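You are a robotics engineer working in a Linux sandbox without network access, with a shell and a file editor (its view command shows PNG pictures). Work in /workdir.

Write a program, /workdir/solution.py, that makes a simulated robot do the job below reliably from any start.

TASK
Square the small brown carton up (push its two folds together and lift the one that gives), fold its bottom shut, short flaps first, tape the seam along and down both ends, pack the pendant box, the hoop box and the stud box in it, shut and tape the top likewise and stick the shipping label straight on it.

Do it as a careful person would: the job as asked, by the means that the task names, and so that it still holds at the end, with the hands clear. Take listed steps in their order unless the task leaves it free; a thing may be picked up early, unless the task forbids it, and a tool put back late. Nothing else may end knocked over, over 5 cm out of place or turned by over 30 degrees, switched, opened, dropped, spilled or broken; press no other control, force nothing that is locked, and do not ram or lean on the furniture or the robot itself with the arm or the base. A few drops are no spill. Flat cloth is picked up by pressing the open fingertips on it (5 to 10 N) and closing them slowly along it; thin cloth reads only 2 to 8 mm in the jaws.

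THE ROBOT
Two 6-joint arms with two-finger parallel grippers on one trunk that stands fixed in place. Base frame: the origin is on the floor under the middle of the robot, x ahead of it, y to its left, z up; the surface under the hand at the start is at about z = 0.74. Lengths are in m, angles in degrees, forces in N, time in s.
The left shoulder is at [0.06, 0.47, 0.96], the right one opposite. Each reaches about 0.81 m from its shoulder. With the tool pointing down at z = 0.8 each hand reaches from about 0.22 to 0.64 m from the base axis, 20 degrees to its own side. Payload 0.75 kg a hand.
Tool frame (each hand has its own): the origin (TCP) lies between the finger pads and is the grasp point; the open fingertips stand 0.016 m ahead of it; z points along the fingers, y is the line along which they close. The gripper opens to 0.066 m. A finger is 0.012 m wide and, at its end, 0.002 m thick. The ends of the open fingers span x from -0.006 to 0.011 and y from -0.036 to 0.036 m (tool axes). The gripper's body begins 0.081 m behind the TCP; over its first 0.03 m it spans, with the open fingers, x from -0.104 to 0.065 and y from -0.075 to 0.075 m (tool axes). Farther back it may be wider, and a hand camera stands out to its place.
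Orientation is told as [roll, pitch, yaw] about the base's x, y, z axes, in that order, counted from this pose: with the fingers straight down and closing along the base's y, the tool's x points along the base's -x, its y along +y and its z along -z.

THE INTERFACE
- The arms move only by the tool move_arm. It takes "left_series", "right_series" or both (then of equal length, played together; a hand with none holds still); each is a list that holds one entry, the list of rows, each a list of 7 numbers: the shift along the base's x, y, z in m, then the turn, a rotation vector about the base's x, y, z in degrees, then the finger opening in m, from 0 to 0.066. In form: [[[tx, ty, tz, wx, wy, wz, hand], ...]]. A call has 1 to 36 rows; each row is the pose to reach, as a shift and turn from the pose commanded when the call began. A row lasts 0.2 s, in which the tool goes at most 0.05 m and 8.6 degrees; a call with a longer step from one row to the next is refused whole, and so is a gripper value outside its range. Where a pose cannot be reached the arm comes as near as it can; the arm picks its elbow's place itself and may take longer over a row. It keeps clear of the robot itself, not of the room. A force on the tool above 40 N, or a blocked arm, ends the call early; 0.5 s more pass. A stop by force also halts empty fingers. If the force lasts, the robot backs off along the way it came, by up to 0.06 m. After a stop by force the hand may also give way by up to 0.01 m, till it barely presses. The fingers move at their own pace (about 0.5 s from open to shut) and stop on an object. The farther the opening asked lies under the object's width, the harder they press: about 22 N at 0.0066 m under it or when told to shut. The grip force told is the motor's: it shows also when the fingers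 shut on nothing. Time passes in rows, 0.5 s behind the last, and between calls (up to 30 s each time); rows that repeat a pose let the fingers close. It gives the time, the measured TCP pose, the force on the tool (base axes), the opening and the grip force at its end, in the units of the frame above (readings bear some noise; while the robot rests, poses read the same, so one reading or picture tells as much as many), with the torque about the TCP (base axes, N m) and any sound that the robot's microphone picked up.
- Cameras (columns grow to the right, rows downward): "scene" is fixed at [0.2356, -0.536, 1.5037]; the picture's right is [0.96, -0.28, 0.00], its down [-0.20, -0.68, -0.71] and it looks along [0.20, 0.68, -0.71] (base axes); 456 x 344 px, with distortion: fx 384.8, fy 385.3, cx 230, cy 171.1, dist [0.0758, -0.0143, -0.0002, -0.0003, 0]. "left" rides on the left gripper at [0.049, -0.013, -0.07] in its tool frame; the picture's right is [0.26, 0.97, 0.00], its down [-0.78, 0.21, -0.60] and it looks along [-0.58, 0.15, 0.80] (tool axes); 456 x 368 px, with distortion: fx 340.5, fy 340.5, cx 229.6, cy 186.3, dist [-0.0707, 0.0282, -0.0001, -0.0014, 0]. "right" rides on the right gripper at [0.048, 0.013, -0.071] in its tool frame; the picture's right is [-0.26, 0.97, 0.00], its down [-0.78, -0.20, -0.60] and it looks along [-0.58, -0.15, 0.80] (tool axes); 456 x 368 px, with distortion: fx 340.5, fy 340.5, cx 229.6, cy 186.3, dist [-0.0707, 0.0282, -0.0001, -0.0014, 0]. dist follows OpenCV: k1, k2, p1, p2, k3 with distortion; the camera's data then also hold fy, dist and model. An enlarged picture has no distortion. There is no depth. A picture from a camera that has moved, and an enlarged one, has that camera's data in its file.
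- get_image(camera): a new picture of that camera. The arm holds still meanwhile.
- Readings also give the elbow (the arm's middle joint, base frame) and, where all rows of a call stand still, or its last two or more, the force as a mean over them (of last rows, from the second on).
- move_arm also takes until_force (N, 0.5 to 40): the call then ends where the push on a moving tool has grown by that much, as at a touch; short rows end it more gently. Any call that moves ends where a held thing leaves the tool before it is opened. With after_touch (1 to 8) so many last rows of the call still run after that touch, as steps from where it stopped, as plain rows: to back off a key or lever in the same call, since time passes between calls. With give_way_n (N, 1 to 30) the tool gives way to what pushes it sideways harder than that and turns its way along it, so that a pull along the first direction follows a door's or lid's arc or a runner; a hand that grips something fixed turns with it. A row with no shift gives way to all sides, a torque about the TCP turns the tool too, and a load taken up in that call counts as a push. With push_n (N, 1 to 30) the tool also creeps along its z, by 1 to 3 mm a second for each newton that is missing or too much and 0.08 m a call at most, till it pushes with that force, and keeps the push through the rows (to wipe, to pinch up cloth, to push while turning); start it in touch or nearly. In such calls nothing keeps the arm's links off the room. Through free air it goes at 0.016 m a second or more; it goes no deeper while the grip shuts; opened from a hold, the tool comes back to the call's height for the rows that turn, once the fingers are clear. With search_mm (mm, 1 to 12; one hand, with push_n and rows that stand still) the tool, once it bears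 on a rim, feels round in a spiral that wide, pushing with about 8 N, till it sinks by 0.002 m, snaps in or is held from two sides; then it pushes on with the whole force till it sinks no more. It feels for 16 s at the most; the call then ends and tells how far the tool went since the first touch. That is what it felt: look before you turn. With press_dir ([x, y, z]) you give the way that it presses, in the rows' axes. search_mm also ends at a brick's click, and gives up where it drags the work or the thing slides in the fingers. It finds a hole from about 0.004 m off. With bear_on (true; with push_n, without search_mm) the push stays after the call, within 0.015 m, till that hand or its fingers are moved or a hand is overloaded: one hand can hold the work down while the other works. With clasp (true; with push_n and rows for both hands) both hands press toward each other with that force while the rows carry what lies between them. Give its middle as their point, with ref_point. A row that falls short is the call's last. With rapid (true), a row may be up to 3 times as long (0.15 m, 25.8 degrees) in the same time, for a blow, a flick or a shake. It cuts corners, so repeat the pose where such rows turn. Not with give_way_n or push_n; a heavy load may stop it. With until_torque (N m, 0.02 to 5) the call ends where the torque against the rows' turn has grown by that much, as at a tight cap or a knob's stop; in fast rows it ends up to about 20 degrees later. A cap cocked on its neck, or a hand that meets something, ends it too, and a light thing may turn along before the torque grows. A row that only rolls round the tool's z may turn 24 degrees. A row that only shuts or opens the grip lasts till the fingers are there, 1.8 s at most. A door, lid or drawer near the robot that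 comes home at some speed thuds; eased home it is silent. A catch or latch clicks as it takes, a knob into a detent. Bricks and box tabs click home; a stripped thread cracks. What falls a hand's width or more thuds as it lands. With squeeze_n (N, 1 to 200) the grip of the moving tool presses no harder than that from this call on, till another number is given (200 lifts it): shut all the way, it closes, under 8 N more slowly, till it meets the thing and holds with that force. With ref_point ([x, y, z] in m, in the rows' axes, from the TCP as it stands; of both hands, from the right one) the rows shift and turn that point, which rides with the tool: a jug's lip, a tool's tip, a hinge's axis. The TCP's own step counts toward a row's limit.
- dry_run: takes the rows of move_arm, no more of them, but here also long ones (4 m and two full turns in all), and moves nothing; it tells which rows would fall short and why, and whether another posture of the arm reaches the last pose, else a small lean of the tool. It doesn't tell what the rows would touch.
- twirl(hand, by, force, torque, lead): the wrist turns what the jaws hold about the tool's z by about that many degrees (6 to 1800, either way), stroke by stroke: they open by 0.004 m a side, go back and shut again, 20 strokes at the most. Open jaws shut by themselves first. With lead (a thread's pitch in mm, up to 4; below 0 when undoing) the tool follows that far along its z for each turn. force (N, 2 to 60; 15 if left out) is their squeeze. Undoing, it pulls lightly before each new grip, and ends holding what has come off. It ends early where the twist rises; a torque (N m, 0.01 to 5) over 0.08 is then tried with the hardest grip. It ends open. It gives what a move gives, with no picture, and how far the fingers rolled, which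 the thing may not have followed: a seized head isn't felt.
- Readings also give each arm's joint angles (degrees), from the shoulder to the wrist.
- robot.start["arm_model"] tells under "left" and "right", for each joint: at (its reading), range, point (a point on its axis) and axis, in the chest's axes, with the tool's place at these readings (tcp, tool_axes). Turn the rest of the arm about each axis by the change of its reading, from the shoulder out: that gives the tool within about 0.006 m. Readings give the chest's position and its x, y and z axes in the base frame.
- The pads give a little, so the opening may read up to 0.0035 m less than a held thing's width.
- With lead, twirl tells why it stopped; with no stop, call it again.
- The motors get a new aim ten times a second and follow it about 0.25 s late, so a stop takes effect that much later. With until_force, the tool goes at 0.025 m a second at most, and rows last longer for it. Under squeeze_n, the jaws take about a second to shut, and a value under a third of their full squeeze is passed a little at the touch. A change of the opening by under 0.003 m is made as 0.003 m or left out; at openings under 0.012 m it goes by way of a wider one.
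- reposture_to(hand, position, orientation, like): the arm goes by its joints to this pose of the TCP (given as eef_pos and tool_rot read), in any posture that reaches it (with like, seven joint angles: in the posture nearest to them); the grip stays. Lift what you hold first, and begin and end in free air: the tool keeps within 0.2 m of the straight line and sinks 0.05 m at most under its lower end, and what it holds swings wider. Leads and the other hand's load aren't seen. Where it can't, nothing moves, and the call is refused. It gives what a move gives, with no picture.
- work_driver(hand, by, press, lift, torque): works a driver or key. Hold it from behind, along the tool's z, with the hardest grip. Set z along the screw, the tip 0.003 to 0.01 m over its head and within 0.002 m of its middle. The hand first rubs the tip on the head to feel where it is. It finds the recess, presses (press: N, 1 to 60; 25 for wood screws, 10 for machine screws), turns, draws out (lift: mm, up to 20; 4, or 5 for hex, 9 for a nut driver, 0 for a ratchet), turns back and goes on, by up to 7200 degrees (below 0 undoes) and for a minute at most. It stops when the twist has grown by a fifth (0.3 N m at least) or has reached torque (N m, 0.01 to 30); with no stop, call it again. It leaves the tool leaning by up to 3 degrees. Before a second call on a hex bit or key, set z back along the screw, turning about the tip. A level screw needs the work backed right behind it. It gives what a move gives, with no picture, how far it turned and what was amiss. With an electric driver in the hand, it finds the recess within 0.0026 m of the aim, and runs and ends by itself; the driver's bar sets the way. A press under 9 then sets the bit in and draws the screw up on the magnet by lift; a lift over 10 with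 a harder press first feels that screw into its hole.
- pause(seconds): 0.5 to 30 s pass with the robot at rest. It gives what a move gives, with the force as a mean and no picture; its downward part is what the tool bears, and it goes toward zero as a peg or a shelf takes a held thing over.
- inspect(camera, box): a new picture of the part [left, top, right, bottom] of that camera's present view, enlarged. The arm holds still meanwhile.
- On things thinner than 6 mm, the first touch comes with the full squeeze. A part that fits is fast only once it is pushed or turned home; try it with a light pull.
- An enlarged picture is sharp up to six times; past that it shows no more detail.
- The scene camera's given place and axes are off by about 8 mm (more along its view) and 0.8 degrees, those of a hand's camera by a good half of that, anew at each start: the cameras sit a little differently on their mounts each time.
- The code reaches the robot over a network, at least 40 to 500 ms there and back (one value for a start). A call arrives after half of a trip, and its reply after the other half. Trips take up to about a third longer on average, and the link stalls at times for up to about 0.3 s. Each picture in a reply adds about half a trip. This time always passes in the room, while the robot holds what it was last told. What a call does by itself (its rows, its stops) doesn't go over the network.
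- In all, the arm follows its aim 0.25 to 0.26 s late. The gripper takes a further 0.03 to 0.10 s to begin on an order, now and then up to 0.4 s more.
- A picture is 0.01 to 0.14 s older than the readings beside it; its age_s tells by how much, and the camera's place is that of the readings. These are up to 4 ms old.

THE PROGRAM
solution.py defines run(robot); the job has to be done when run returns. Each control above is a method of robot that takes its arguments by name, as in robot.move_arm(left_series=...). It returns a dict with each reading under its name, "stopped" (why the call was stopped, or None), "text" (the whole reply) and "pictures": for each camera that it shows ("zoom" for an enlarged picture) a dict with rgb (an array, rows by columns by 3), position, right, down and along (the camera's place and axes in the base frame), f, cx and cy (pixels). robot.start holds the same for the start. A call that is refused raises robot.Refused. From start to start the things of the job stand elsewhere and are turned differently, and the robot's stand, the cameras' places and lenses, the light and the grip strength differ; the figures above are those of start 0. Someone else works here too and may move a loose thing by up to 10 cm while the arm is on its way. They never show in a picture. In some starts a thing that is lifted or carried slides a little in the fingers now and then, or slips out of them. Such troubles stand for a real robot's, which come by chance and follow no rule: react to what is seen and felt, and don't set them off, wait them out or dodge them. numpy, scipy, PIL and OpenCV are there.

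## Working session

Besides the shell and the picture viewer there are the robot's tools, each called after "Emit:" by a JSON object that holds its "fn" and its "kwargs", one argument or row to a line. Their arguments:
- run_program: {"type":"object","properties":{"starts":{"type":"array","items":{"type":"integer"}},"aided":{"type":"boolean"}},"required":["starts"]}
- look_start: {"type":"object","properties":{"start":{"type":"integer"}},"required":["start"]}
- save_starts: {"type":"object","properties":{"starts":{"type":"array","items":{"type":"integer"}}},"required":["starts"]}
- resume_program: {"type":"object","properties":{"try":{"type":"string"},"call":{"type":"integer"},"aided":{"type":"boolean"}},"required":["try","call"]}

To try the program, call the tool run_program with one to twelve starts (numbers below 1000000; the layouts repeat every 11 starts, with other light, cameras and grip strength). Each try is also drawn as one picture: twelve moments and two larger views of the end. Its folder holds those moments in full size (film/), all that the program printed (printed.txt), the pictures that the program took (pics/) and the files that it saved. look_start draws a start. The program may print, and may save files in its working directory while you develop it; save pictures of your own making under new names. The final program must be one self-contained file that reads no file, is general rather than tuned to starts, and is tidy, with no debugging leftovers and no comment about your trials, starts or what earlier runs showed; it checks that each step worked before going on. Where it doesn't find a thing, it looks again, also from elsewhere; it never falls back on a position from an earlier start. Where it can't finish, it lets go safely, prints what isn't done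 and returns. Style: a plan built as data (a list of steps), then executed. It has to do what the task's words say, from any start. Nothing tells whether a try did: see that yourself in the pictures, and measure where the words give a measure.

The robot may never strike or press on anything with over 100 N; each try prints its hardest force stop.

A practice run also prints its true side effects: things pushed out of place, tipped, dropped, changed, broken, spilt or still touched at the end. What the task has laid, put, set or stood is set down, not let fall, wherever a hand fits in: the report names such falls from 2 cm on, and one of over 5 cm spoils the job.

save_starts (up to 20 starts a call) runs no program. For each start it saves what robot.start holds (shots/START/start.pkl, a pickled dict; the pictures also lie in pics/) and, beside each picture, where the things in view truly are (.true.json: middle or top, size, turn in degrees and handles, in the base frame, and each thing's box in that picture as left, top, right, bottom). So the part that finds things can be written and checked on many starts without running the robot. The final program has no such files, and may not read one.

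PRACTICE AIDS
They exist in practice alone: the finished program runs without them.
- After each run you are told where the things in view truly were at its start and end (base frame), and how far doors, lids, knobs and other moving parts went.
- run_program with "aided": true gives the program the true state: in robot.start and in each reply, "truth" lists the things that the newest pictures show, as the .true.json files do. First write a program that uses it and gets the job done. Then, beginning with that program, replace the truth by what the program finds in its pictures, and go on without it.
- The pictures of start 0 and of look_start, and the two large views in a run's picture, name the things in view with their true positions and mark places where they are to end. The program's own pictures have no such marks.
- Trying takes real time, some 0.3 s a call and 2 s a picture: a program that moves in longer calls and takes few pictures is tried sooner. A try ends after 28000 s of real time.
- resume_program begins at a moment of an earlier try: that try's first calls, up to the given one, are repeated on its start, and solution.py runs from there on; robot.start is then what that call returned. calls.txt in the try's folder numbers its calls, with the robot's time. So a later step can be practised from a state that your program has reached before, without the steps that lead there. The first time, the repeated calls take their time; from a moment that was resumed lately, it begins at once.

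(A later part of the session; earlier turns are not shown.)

```bash
cd /workdir; ls . src dev; wc -l src/* dev/*.py; cat src/a_motion.py
```

```text
.:
dev
pics
runs
shots
solution.py
src
start0

dev:
__pycache__
aid.py
b_old.py
ba.py
core.py
fitarm.py
kin.py
last.sh
lib.py
mont.py
off.py
rect.py
show.sh
st.py
stages.py
t1.py
util.py
x.py
x0.py
x049.py
x055.py

src:
a_motion.py
  382 src/a_motion.py
   59 dev/aid.py
   20 dev/b_old.py
   61 dev/ba.py
  110 dev/core.py
   19 dev/fitarm.py
   44 dev/kin.py
  132 dev/lib.py
   14 dev/mont.py
    4 dev/off.py
   16 dev/rect.py
  153 dev/st.py
   63 dev/stages.py
   27 dev/t1.py
   58 dev/util.py
   16 dev/x.py
   37 dev/x0.py
   32 dev/x049.py
   16 dev/x055.py
 1263 total
import itertools
import re

import cv2
import numpy as np
from scipy.optimize import least_squares
from scipy.sparse import coo_matrix
from scipy.sparse.csgraph import connected_components
from scipy.spatial.transform import Rotation

# ---------------------------------------------------------------- geometry

TABLE = 0.74
X, Y, UP = np.eye(3)
DOWN = np.diag([-1.0, 1.0, -1.0])   # the tool's axes with the fingers straight down
OPEN = 0.066                        # widest opening of the fingers
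TIP = 0.016                         # the fingertips stand this far ahead of the TCP


class Failed(Exception):
    """A step did not work out."""


def turn(vector):
    return Rotation.from_rotvec(np.radians(vector)).as_matrix()


def turn_of(matrix):
    return np.degrees(Rotation.from_matrix(matrix).as_rotvec())


def spin(angle):
    c, s = cos(angle), sin(angle)
    return np.array([[c, -s, 0], [s, c, 0], [0, 0, 1]])


def pitch(angle):
    c, s = cos(angle), sin(angle)
    return np.array([[c, 0, s], [0, 1, 0], [-s, 0, c]])


def cos(angle):
    return np.cos(np.radians(angle))


def sin(angle):
    return np.sin(np.radians(angle))


def atan(y, x):
    return np.degrees(np.arctan2(y, x))


def wrap(angle, period=360):
    return (angle + period / 2) % period - period / 2


def norm(vector):
    return np.linalg.norm(vector, axis=-1)


def unit(vector):
    return np.asarray(vector, float) / norm(vector)[..., None]


def heading(vector):
    return atan(vector[1], vector[0])


def toward(angle):
    return np.array([cos(angle), sin(angle), 0])


def at_height(point, z):
    return np.array([point[0], point[1], z])


def arc(angle, along, radius):
    """The point at that angle above a level direction."""
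    return radius * (cos(angle) * along + sin(angle) * UP)


def frame(z, x):
    z = unit(z)
    x = unit(x - z * (x @ z))
    return np.column_stack([x, np.cross(z, x), z])


def tilt(course, lean, roll=0):
    """The tool leaning from straight down to point along a course; roll 0 has the camera below."""
    return spin(course) @ pitch(-lean) @ DOWN @ spin(roll)


def by_tip(tip, axes, opening=None):
    """The pose that puts the fingertips at a place."""
    return tip - TIP * axes[:, 2], axes, opening


# ---------------------------------------------------------------- arms

JOINTS = [0, 1, 3, 4, 5, 6]                         # the readings that belong to real joints
UPPER_ARM, FOREARM, WRIST = (0.0596, 0.3), 0.3, 0.1997
LAG = np.array([.25, .68, .55, .22, .18, .35])      # degrees that friction holds each joint back
GRIPPER = np.array([(0, -.036, .016), (0, .036, .016), (0, 0, .016), (-.104, 0, -.085), (-.104, 0, -.125),
                    (.065, 0, -.065), (.065, 0, -.1), (-.02, -.075, -.085), (-.02, .075, -.085),
                    (.02, -.075, -.085), (.02, .075, -.085), (.04, 0, -.2), (-.04, 0, -.2),
                    (0, .04, -.2), (0, -.04, -.2)])


class Hand:
    """One arm. p, R, w and q are what is wanted of it, pos and rot where it truly is."""

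    def __init__(self, bot, side):
        self.bot, self.side = bot, side
        self.sign = 1 if side == 'left' else -1
        model = bot.last['arm_model'][side]
        self.shoulder = np.add(model['point'][1], bot.last['chest position'])
        self.limits = np.array(model['range'])[JOINTS] + [2, -2]
        self.offset = np.zeros(6)       # true joint angles less their readings
        self.sag = np.zeros(6)          # readings less the command, at rest
        self.way = np.zeros(6)          # the sense in which each joint last turned
        self.load = np.zeros((0, 3))    # outline of what the hand holds, in the tool's axes
        self.w = float(np.clip(self.width, 0, OPEN))
        self.halt()

    def reading(self, name):
        return np.array(self.bot.last[f'{self.side}_{name}'])

    @property
    def width(self):
        return self.reading('gripper_width')

    @property
    def force(self):
        return self.reading('ft_force')

    @property
    def q_read(self):
        return self.reading('joint angles')[JOINTS]

    @property
    def pose_read(self):
        return self.reading('eef_pos'), Rotation.from_euler('xyz', self.reading('tool_rot'), True).as_matrix() @ DOWN

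    @property
    def pos(self):
        return self.pose_read[0] + self.fk(self.q_read + self.offset)[0] - self.fk(self.q_read)[0]

    @property
    def rot(self):
        return self.fk(self.q_read + self.offset)[1]

    @property
    def lag(self):
        return self.pos - self.p

    def chain(self, q):
        base = spin(-self.sign * q[0])
        elbow = self.shoulder + base @ pitch(q[1]) @ [UPPER_ARM[0], 0, UPPER_ARM[1]]
        fore = base @ pitch(q[1] + q[2])
        return elbow, elbow + FOREARM * fore[:, 2], fore @ spin(-self.sign * q[3]) @ pitch(q[4]) @ spin(-self.sign * q[5])

    def fk(self, q):
        _, wrist, axes = self.chain(q)
        return wrist + WRIST * axes[:, 2], axes

    def postures(self, p, axes):
        """The joint angles that reach a pose."""
        d = p - WRIST * axes[:, 2] - self.shoulder
        upper, kink = np.hypot(*UPPER_ARM), atan(*UPPER_ARM)
        c = (d @ d - upper ** 2 - FOREARM ** 2) / (2 * upper * FOREARM)
        if not -0.88 < c < 0.995:
            return []
        bend = np.degrees(np.arccos(c))
        lift = atan(np.hypot(d[0], d[1]), d[2]) - atan(FOREARM * sin(bend), upper + FOREARM * c) - kink
        m = (spin(heading(d)) @ pitch(lift + bend + kink)).T @ axes
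        a, b, g = atan(m[1, 2], m[0, 2]), atan(np.hypot(m[0, 2], m[1, 2]), m[2, 2]), atan(m[2, 1], -m[2, 0])
        both = [np.array([-self.sign * heading(d), lift, bend + kink,
                          wrap(k - self.sign * a), s * b, wrap(k - self.sign * g)]) for k, s in ((0, 1), (180, -1))]
        return [q for q in both if np.all((q > self.limits[:, 0]) & (q < self.limits[:, 1]))]

    def follow(self, q, poses):
        """The joint angles along a path, as far as the arm gets without a change of posture."""
        path = []
        for pose in poses:
            near = [s for s in self.postures(pose[0], pose[1]) if abs(s - q).max() < 50]
            if not near:
                break
            q = near[0]
            path.append(q)
        return path

    def outline(self, q):
        elbow, wrist, axes = self.chain(q)
        tool = wrist + (np.vstack([GRIPPER, self.load]) + [0, 0, WRIST]) @ axes.T
        return np.vstack([tool, np.linspace(elbow, wrist, 5)[:-1] - 0.03 * UP])

    def halt(self):
        """Takes the place where the arm stands for its command."""
        self.command, self.way = self.pose_read, np.zeros(6)
        self.p, self.R, self.q = self.pos, self.rot, self.q_read + self.offset

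    def aim(self, q, way):
        return q - self.offset + LAG * way - self.sag

    def trim(self):
        """At rest in free air, what is left between the wanted and the reached angles is sag."""
        if abs(self.q[4]) > 8:
            self.sag = np.clip(self.sag + self.q_read + self.offset - self.q, -4, 4)


def densify(start, poses, step, swing):
    """Fills in rows between poses for one or both hands; None keeps the value before."""
    now, rows = list(start), []
    for k in range(max(map(len, poses))):
        goals = [[a if b is None else b for a, b in itertools.zip_longest(c, track[min(k, len(track) - 1)])]
                 for c, track in zip(now, poses)]
        turns = [turn_of(g[1] @ c[1].T) for c, g in zip(now, goals)]
        n = max(max(norm(g[0] - c[0]) / step, norm(t) / swing) for c, g, t in zip(now, goals, turns))
        n = max(1, int(np.ceil(n - 1e-6)))
        for f in np.arange(1, n + 1) / n:
            rows.append([(c[0] + (g[0] - c[0]) * f, turn(t * f) @ c[1], c[2] + (g[2] - c[2]) * f)
                         for c, g, t in zip(now, goals, turns)])
        now = goals
    return list(zip(*rows))


class Block:
    """An upright box that the arms keep clear of."""

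    def __init__(self, centre, size, top, yaw=0):
        self.centre, self.half, self.top, self.axes = at_height(centre, 0), np.array(size) / 2, top, spin(yaw)

    def distance(self, points):
        beside = abs((points - self.centre) @ self.axes)[:, :2] - self.half
        return np.c_[beside, points[:, 2] - self.top].max(1).min()


class Bot:
    """Moves the two arms in true coordinates."""

    def __init__(self, robot):
        self.robot, self.last = robot, robot.start
        self.left, self.right = self.hands = Hand(self, 'left'), Hand(self, 'right')
        self.blocks = {'table': Block((1, 0), (1.7, 3), TABLE), 'stand': Block((0, 0), (0.356, 1.3), 0.833)}

    def call(self, name, **arguments):
        reply = getattr(self.robot, name)(**arguments)
        if 'left_eef_pos' in reply:
            self.last = reply
        return reply

    def play(self, tracks, step=0.035, swing=6.5, free=False, **options):
        """Takes one or both hands through poses (place, axes, opening). Tells whether they got through."""
        hands = list(tracks)
        dense = densify([(h.p, h.R, h.w) for h in hands], [tracks[h] for h in hands], step, swing)
        rows = {h: self.rows(h, poses) for h, poses in zip(hands, dense)}
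        for first in range(0, len(dense[0]), 36):
            part = {h: rows[h][first:first + 36] for h in hands}
            series = {f'{h.side}_series': [[[*map(float, p - h.command[0]), *map(float, turn_of(R @ h.command[1].T)),
                                             float(np.clip(pose[2], 0, OPEN))] for (p, R), pose, *_ in part[h]]]
                      for h in hands}
            reply = self.call('move_arm', **series, **options)
            for h in hands:
                h.command, (h.p, h.R, h.w), h.q, h.way = part[h][-1]
            if reply['stopped'] or any('out of reach' in key for key in reply):
                row = re.search(r'row (\d+)', reply['stopped'] or '')
                for h in hands:
                    h.w = part[h][min(int(row[1]), len(part[h])) - 1 if row else -1][1][2]
                    h.halt()
                return False
        if free:
            for h in hands:
                h.trim()
        return True

    @staticmethod
    def rows(hand, poses):
        path = hand.follow(hand.q, poses)
        if len(path) < len(poses):
            raise Failed(f'the {hand.side} hand cannot reach {np.round(poses[len(path)][0], 3)}')
        rows, last, way, (p, axes) = [], hand.q, hand.way, hand.command
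        for pose, q in zip(poses, path):
            way, last = np.clip(way + (q - last) / 0.06, -1, 1), q
            goal = hand.fk(hand.aim(q, way))
            shift, swing = goal[0] - p, turn_of(goal[1] @ axes.T)
            p = p + shift * min(1, 0.049 / (norm(shift) + 1e-9))
            axes = turn(swing * min(1, 8.4 / (norm(swing) + 1e-9))) @ axes
            rows.append(((p, axes), pose, q, way))
        return rows

    def go(self, hand, *poses, **options):
        return self.play({hand: poses}, **options)

    def fly(self, hand, *poses, **options):
        return self.play({hand: poses}, free=True, **options)

    def shift(self, hand, vector, **options):
        return self.go(hand, (hand.p + vector,), **options)

    def grip(self, hand, opening, **options):
        return self.go(hand, (None, None, opening), **options)

    def clearance(self, hand, q, ignore=()):
        points = hand.outline(q)
        return min(block.distance(points) for name, block in self.blocks.items() if name not in ignore)

    def apart(self, hand, q):
        """The distance from the other arm."""
        other = self.hands[hand is self.left]
        return norm(hand.outline(q)[:, None] - other.outline(other.q)).min()

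    def posture_for(self, hand, poses, ignore=(), margin=0.008):
        """Joint angles at the first pose from which the arm can go through all poses, or None."""
        dense = densify([(poses[0][0], poses[0][1], 0)], [poses], 0.03, 8)[0]
        best = None, -np.inf
        for q in hand.postures(*poses[0][:2]):
            path = np.array(hand.follow(q, dense))
            if len(path) == len(dense) and min(self.clearance(hand, s, ignore) for s in path) > margin:
                room = min((path - hand.limits[:, 0]).min(0)[3:].min(), (hand.limits[:, 1] - path).min(0)[3:].min())
                score = min(room, 20) + min(abs(path[:, 4]).min(), 15) - abs(q - hand.q).sum() / 40
                if room > 5 and score > best[1]:
                    best = q, score
        return best[0]

    def travel(self, hand, poses, ignore=(), margin=0.008):
        """Brings the hand through free air to the first of the poses, in a posture that suits them all."""
        goal = self.posture_for(hand, poses, ignore, margin)
        if goal is None:
            raise Failed(f'the {hand.side} hand has no posture for {np.round(poses[0][0], 3)}')
        if len(poses[0]) > 2 and poses[0][2] is not None and abs(poses[0][2] - hand.w) > 0.002:
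            self.grip(hand, poses[0][2])
        self.move_joints(hand, goal)

    def move_joints(self, hand, goal):
        """Goes by the joints, over a raised or drawn-back arch where the direct way is not free."""
        along = np.linspace(0, 1, 25)[:, None]
        arch = np.minimum(1, 4 * np.minimum(along, 1 - along))

        def room(q):
            return min(self.clearance(hand, q), self.apart(hand, q) - 0.06)

        wanted = np.minimum(np.linspace(room(hand.q), room(goal), 25) - 0.005, 0.03)
        best = None, -np.inf
        for rise, aside in sorted(itertools.product((0, 10, 20, 35, 50), (0, 15, 35, -15)), key=lambda a: a[0] + abs(a[1])):
            path = hand.q + (goal - hand.q) * along - arch * [aside, rise, 0, 0, 0, 0]
            score = min(room(q) - w for q, w in zip(path, wanted))
            if score > best[1]:
                best = (path if rise or aside else path[[0, -1]]), score
            if score >= 0:
                break
        corners = best[0][[0, 6, 18, 24]] if len(best[0]) > 2 else best[0]
        for a, b in zip(corners, corners[1:]):
            for q in np.linspace(a, b, int(abs(b - a).max() / 70) + 2)[1:]:
                self.hop(hand, q)
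        hand.trim()

    def hop(self, hand, q):
        way = np.clip(hand.way + (q - hand.q) / 0.06, -1, 1)
        aim = np.clip(hand.aim(q, way), *hand.limits.T)
        p, axes = hand.fk(aim)
        try:
            self.call('reposture_to', hand=hand.side, position=p.tolist(), like=np.insert(aim, 2, 0).tolist(),
                      orientation=Rotation.from_matrix(axes @ DOWN).as_euler('xyz', True).tolist())
        except self.robot.Refused as refusal:
            if abs(q - hand.q).max() < 12:
                raise Failed(f'the {hand.side} arm cannot move on: {refusal}')
            self.hop(hand, (hand.q + q) / 2)
            return self.hop(hand, q)
        hand.command, hand.q, hand.way = (p, axes), q, way
        hand.p, hand.R = hand.fk(q)

    def touch(self, hand, direction, distance):
        """Steps along a direction till something stands in the way."""
        push = -hand.force @ direction
        for _ in range(int(distance / 0.003)):
            before = hand.pos
            self.shift(hand, 0.003 * direction)
            push, earlier = -hand.force @ direction, push
            if (hand.pos - before) @ direction < 0.0006 and push > earlier + 3:
                return True
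        return False
```

```bash
cd /workdir; cat dev/aid.py; echo ------; cat dev/x0.py; echo ------; cat dev/x049.py; echo ------; cat dev/x055.py; echo -----; cat solution.py
```

```text
"""practice aids: truth, marks, logs"""
import pickle, sys, glob
import numpy as np
np.set_printoptions(precision=3,suppress=True,linewidth=170)
for f in sorted(glob.glob('/workdir/src/[a-y]_*.py')): exec(compile(open(f).read(),f,'exec'))
OFFSETS={7:([-.22,-.25,-.41,3.76,-3.23,1.15],[-.15,.04,.28,-3.52,-.44,-3.88])}
GAUGE=[-1.46,np.array([0.008,0,0])]
def to_kin(t):
    t=dict(t); M=spin(GAUGE[0])
    for k in ('centre','top','pivot','handles'):
        if k in t: t[k]=np.array(t[k])@M.T+GAUGE[1]
    if 'axis' in t: t['axis']=M@t['axis']
    if 'yaw' in t: t['yaw']+=GAUGE[0]
    return t
_call=Bot.call
def call(s,name,**a):
    r=_call(s,name,**a); s.n=getattr(s,'n',0)+1
    if not hasattr(s,'truth'): s.truth={}
    for t in r.get('truth',[]): s.truth[t['name'].replace('small brown ','')]=to_kin(t)
    for l in r['text'].split('\n'):
        if 'left_eef_pos' in r and not l.startswith(('left_','right_','time_s','chest','left joints allow','right joints allow','stopped: None','stops so far','taken')): print('   #',l[:160])
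    return r
Bot.call=call
Hand.__repr__=lambda s:f"{s.side[0]} {s.pos} lag {np.round(s.lag*1000).astype(int)} F {np.round(s.force).astype(int)} w {s.width:.4f}"
KEYS=('command','way','sag','w','p','R','q','offset','load')
def mark(B,name,**memo):
    print('== mark',name,'call',B.n,'t',B.last['time_s'])
    pickle.dump({'n':B.n,'truth':B.truth,'memo':memo,**{h.side:{k:getattr(h,k) for k in KEYS} for h in B.hands}},open(f'mark_{name}.pkl','wb'))
def restore(B,run,name):
    d=pickle.load(open(f'/workdir/runs/{run}/mark_{name}.pkl','rb')); B.truth=d['truth']; B.n=d['n']
    for h in B.hands: h.__dict__.update(d[h.side])
    return d['memo']
def pic(B,cam='scene',box=None):
    r=B.call('get_image',camera=cam) if box is None else B.call('inspect',camera=cam,box=[int(b) for b in box])
    return list(r['pictures'].values())[0]
def proj(c,P):
    P=np.asarray(P,float)-np.array(c['position']); z=P@np.array(c['along']); x=P@np.array(c['right'])/z; y=P@np.array(c['down'])/z
    return np.stack([c['f']*x+c['cx'],c.get('fy',c['f'])*y+c['cy']],-1)
def zoom(B,P,half):
    if not hasattr(B,'scene'): B.scene=pic(B)
    c=B.scene; u,v=proj(c,P); d=half*c['f']/((np.array(P)-c['position'])@np.array(c['along'])); H,W=c['rgb'].shape[:2]
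    return pic(B,'scene',[max(0,u-d),max(0,v-d*0.76),min(W,u+d),min(H,v+d*0.76)])
def carton_from(truth):
    E={k[7:]:v for k,v in truth.items() if k.startswith('carton ') and 'pivot' in v}
    phi=[(180-v['now'] if k=='back wall' else v['now']) for k,v in E.items() if 'wall' in k]
    phi=phi[0] if phi else 90.
    c,s=cos(phi),sin(phi); a=np.array([0.1,0,0]); b=0.075*np.array([c,0,s]); v=np.array([0,1.,0]); n=np.array([s,0,-c])
    M={'right wall':(a-b,-v),'back wall':(a+b,-v),'left wall':(b-a,-v)}
    for nm,sg in (('bottom',-1),('top',1)):
        M[f'front {nm} flap']=(-b+sg*0.0457*v-[0,0,0.0015],sg*a/0.1); M[f'back {nm} flap']=(b+sg*0.0457*v+[0,0,0.002],-sg*a/0.1)
        M[f'left {nm} flap']=(-a+sg*0.0418*v-0.002*n,-sg*b/0.075); M[f'right {nm} flap']=(a+sg*0.0418*v+0.002*n,sg*b/0.075)
    P=np.array([M[k][0] for k in E]); Q=np.array([E[k]['pivot'] for k in E])
    R=Rotation.align_vectors(np.vstack([Q-Q.mean(0),[0.03*np.array(E[k]['axis']) for k in E]]),np.vstack([P-P.mean(0),[0.03*M[k][1] for k in E]]))[0].as_matrix()
    return Q.mean(0)-R@P.mean(0),R,phi,{k[0]+k.split()[1][0].replace('b','B'):v['now'] for k,v in sorted(E.items()) if 'flap' in k}
def true_carton(B,quiet=False,look=True):
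    if look: B.truth={k:v for k,v in getattr(B,'truth',{}).items() if 'carton' not in k}; pic(B)
    o,R,phi,fl=carton_from(B.truth)
    if not quiet: print(f"  t{B.last['time_s']:.0f} c",o.round(3),f'yaw {heading(R[:,0]):.0f} uz {R[2,0]:.2f} vz {R[2,1]:.2f} nz {R[2,2]:.2f} phi {phi:.0f}',' '.join(f'{k}:{v:.0f}' for k,v in fl.items() if abs(v)>2.5))
    return o,R,phi
------
class Rim:
    def __init__(s,B,z): s.B=B; s.z=z; s.look()
    def look(s):
        c,M,phi=true_carton(s.B); u=unit(M[:,0]*[1,1,0]); s.u=u*-np.sign(u[1]); s.n=np.cross(UP,s.u); s.c=at_height(c,s.z)
        s.B.blocks['carton']=Block(s.c,(0.208,0.158),s.z+0.08,heading(s.u))
def flank(hinge,inward,course,x,z,lean,w):
    A=tilt(course,lean,180); return by_tip(hinge+x*inward+z*UP+0.006*A[:,0],A,w)
PATH=[(-.02,.11,88),(.015,.10,88),(.015,.082,88),(.055,.069,88),(.072,.055,88),(.078,.038,82),(.07,.018,74),(.055,.002,66)]

def settle(B,goals,most=0.02,n=3):
    for _ in range(n):
        err={h:h.pos-g for h,g in goals.items()}
        if max(norm(e) for e in err.values())<0.0015: break
        B.play({h:[(goals[h]+np.clip(h.p-e-goals[h],-most,most),)] for h,e in err.items()})
def edge(hinge,inward,course,a,lean,w,up=0,back=0,s=0.018):
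    A=tilt(course,lean,180); at=hinge+arc(90-a,inward,0.076)+up*UP-back*inward
    return by_tip(at+(0.006+0.123*s)*A[:,0]+s*A[:,2],A,w)
def track(B,tracks,most=0.015,gain=0.8,say=None,**o):
    fix={h:np.zeros(3) for h in tracks}
    for k in range(max(map(len,tracks.values()))):
        B.play({h:[(t[k][0]+fix[h],*t[k][1:])] for h,t in tracks.items()},**o)
        for h,t in tracks.items(): fix[h]=np.clip(fix[h]-gain*(h.pos-t[k][0]),-most,most)
        if say: print(k,*[f'{h.side[0]} err {np.round(1000*(h.pos-t[k][0]))} F {np.round(h.force)}' for h,t in tracks.items()]); true_carton(B)
ROLLER=np.array([0.141,-0.05,0])
def graspG(tau): z=np.array([sin(tau),0,-cos(tau)]); return frame(z,np.cross(Y,z))
def gun_axes(s,th):
    x=-UP*cos(th)-s*sin(th); y=-s*cos(th)+UP*sin(th); return np.column_stack([x,y,np.cross(x,y)])
def true_gun(B,guess):
    t=B.truth['red tape gun']; c=np.array(t['centre']); h=np.array(t['handles'][0])
    def res(x):
        R=turn(x)@guess
        return np.r_[(c+R@[-0.0934,-0.017,0]-h)/0.0005,(np.degrees(np.arccos(R[2,2]))-t['tilt'])/0.4,wrap(heading(R[:,0])-t['yaw'])*np.hypot(R[0,0],R[1,0])/0.5,x/4]
    return c,turn(least_squares(res,np.zeros(3),loss='soft_l1').x)@guess
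def in_hand(B,h,Gt,cam='left'):
    B.truth.pop('red tape gun',0); pic(B,cam)
    c,G=true_gun(B,h.rot@Gt.T); t,Gt=G.T@(h.pos-c),G.T@h.rot
    print('  gun: tcp',t,'tau %.0f'%atan(Gt[0,2],-Gt[2,2]),'y',Gt[:,1],'roller',c+G@ROLLER,'w',h.width); return t,Gt
------
exec(open('/workdir/dev/x0.py').read())
def run(robot):
    B=Bot(robot); L,R=B.hands; restore(B,'044_start7','short')
    K=Rim(B,0.9035)
    F=lambda h,*a: flank(K.c+h.sign*-0.102*K.u,h.sign*K.u,heading(h.sign*K.u),*a,0.04)
    B.play({h:[F(h,0.05,-0.002,60)] for h in B.hands},step=0.006,swing=3)
    settle(B,{h:h.p for h in B.hands})
    B.go(L,F(L,0.045,0.025,66),F(L,0.03,0.05,70),step=0.012); B.fly(L,F(L,0.0,0.11,70)); K.look()
    def V(a,up=0,side=0.048): 
        A=frame(-UP+0.2*K.n,-K.n); return by_tip(K.c-0.067*K.u+arc(90-a,K.u,0.067)+side*K.n+(up+0.002)*UP,A,OPEN)
    T=[V(50,0.06,0.03),V(50,0.012),V(50),V(60),V(75),V(95)]
    B.travel(L,T,ignore=['carton']); B.fly(L,T[1]); print(L)
    B.go(L,*T[2:],step=0.005); print(L,R); true_carton(B,1)
    B.go(R,F(R,0.04,0.02,66),F(R,0.0,0.05,70),step=0.012); B.fly(R,F(R,-0.05,0.09,75)); K.look()
    mark(B,'held'); pic(B,'left')
    E=lambda a,lean,*k: edge(K.c-0.077*K.n+0.004*UP+0.05*K.u,K.n,heading(K.n)+30,a,lean,0,*k)
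    G=[E(0,88,0.03,0.04),E(0,88,0.02,0.01),E(0,88,0.003,0.01),E(22,88,-0.004),E(42,88,-0.005),E(58,82,-0.003),E(75,73),E(92,64),E(92,64)]
    B.travel(R,G,ignore=['carton']); B.fly(R,G[1]); B.go(R,*G[2:5],step=0.008); print(R,L); true_carton(B)
    if R.lag[2]>0.016: return
    B.fly(L,(L.p+0.105*UP-0.02*K.n,)); true_carton(B)
    track(B,{R:G[5:]},step=0.008,swing=3,say=1)
    K.look(); mark(B,'A')
    def V(a,off=0.007,up=0):
        A=frame(-UP+0.55*K.n,-K.n); return by_tip(K.c+0.077*K.n+(0.004+up)*UP+arc(90-a,-K.n,np.interp(a,[0,40],[0.06,0.055]))+arc(180-a,-K.n,off)-0.045*K.u,A,OPEN)
    T=[V(0,0.04,0.03),V(0,0.04),V(0,0.025),V(20,0.012),V(40),V(60,0.005),V(78,0.003),V(93,0.002),V(93,0.002)]
    B.fly(L,T[0]); B.fly(L,T[1]); print(L,L.q)
    track(B,{L:T[2:]},step=0.008,say=1,most=0.008)
    zoom(B,K.c+0.03*UP,0.22)
    B.go(L,V(70),V(50),V(35),V(35,0.01,0.05),step=0.015); true_carton(B)
    B.go(R,E(70,73),E(50,80),E(35,85),E(35,85,0.02),step=0.015); B.fly(R,E(35,85,0.04,0.08)); B.fly(L,(L.p+[0,0.2,0],));  true_carton(B)
    zoom(B,K.c+0.03*UP,0.22)
    mark(B,'tent')
------
exec(open('/workdir/dev/x0.py').read())
def run(robot):
    B=Bot(robot); L,R=B.hands; m=restore(B,'052_start7','ready'); t,Gt=m['t'],m['Gt']
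    K=Rim(B,0.9035)
    def at(u,z,th,n=0): G=gun_axes(-K.u,th); return K.c+u*K.u+n*K.n+(0.006+z)*UP+G@(t-ROLLER),G@Gt
    B.hop(L,[q for q in L.postures(*at(0.145,0,8)) if q[4]>0][0]); B.fly(L,at(0.135,-0.018,8)); B.fly(L,at(0.128,-0.018,8)); print(L)
    def step(*a,look=0):
        B.go(L,*[at(*k) for k in a],step=0.005,swing=2); pic(B); c,G=true_gun(B,L.rot@Gt.T); r=c+G@ROLLER-K.c
        print(a[-1],'roller u %.4f n %.4f z %.4f'%(r@K.u,r@K.n,r[2]-0.006),'G',turn_of(G@gun_axes(-K.u,a[-1][2]).T).round(),L); true_carton(B,look=False)
        if look: zoom(B,K.c+a[-1][0]*0.8*K.u,0.09)
    B.go(R,(R.p-0.012*UP,),step=0.004); print(R)
    step((0.10,-0.018,8,0.012),(0.085,-0.018,8,0.022)); step((0.085,-0.004,9,0.022)); step((0.092,0.008,10,0.018)); step((0.094,0.014,12,0.01),look=1); step((0.09,0.005,13,0.008),(0.088,-0.012,14,0.005)); step((0.05,-0.014,22,0.005),look=1)
    mark(B,'ontop',t=t,Gt=Gt)
    B.go(R,(R.p+0.032*UP,),(R.p-0.1*K.n+0.032*UP+0.02*K.u,),step=0.012); B.go(R,(R.p+[0,-0.2,0],))
    step((0.0,-0.014,22),look=1); step((-0.07,-0.014,22),look=1)
    mark(B,'mid',t=t,Gt=Gt)
-----
import sys; sys.path.insert(0,'/workdir/dev')
exec(open('/workdir/dev/aid.py').read())
exec(open('/workdir/dev/x.py').read())
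```

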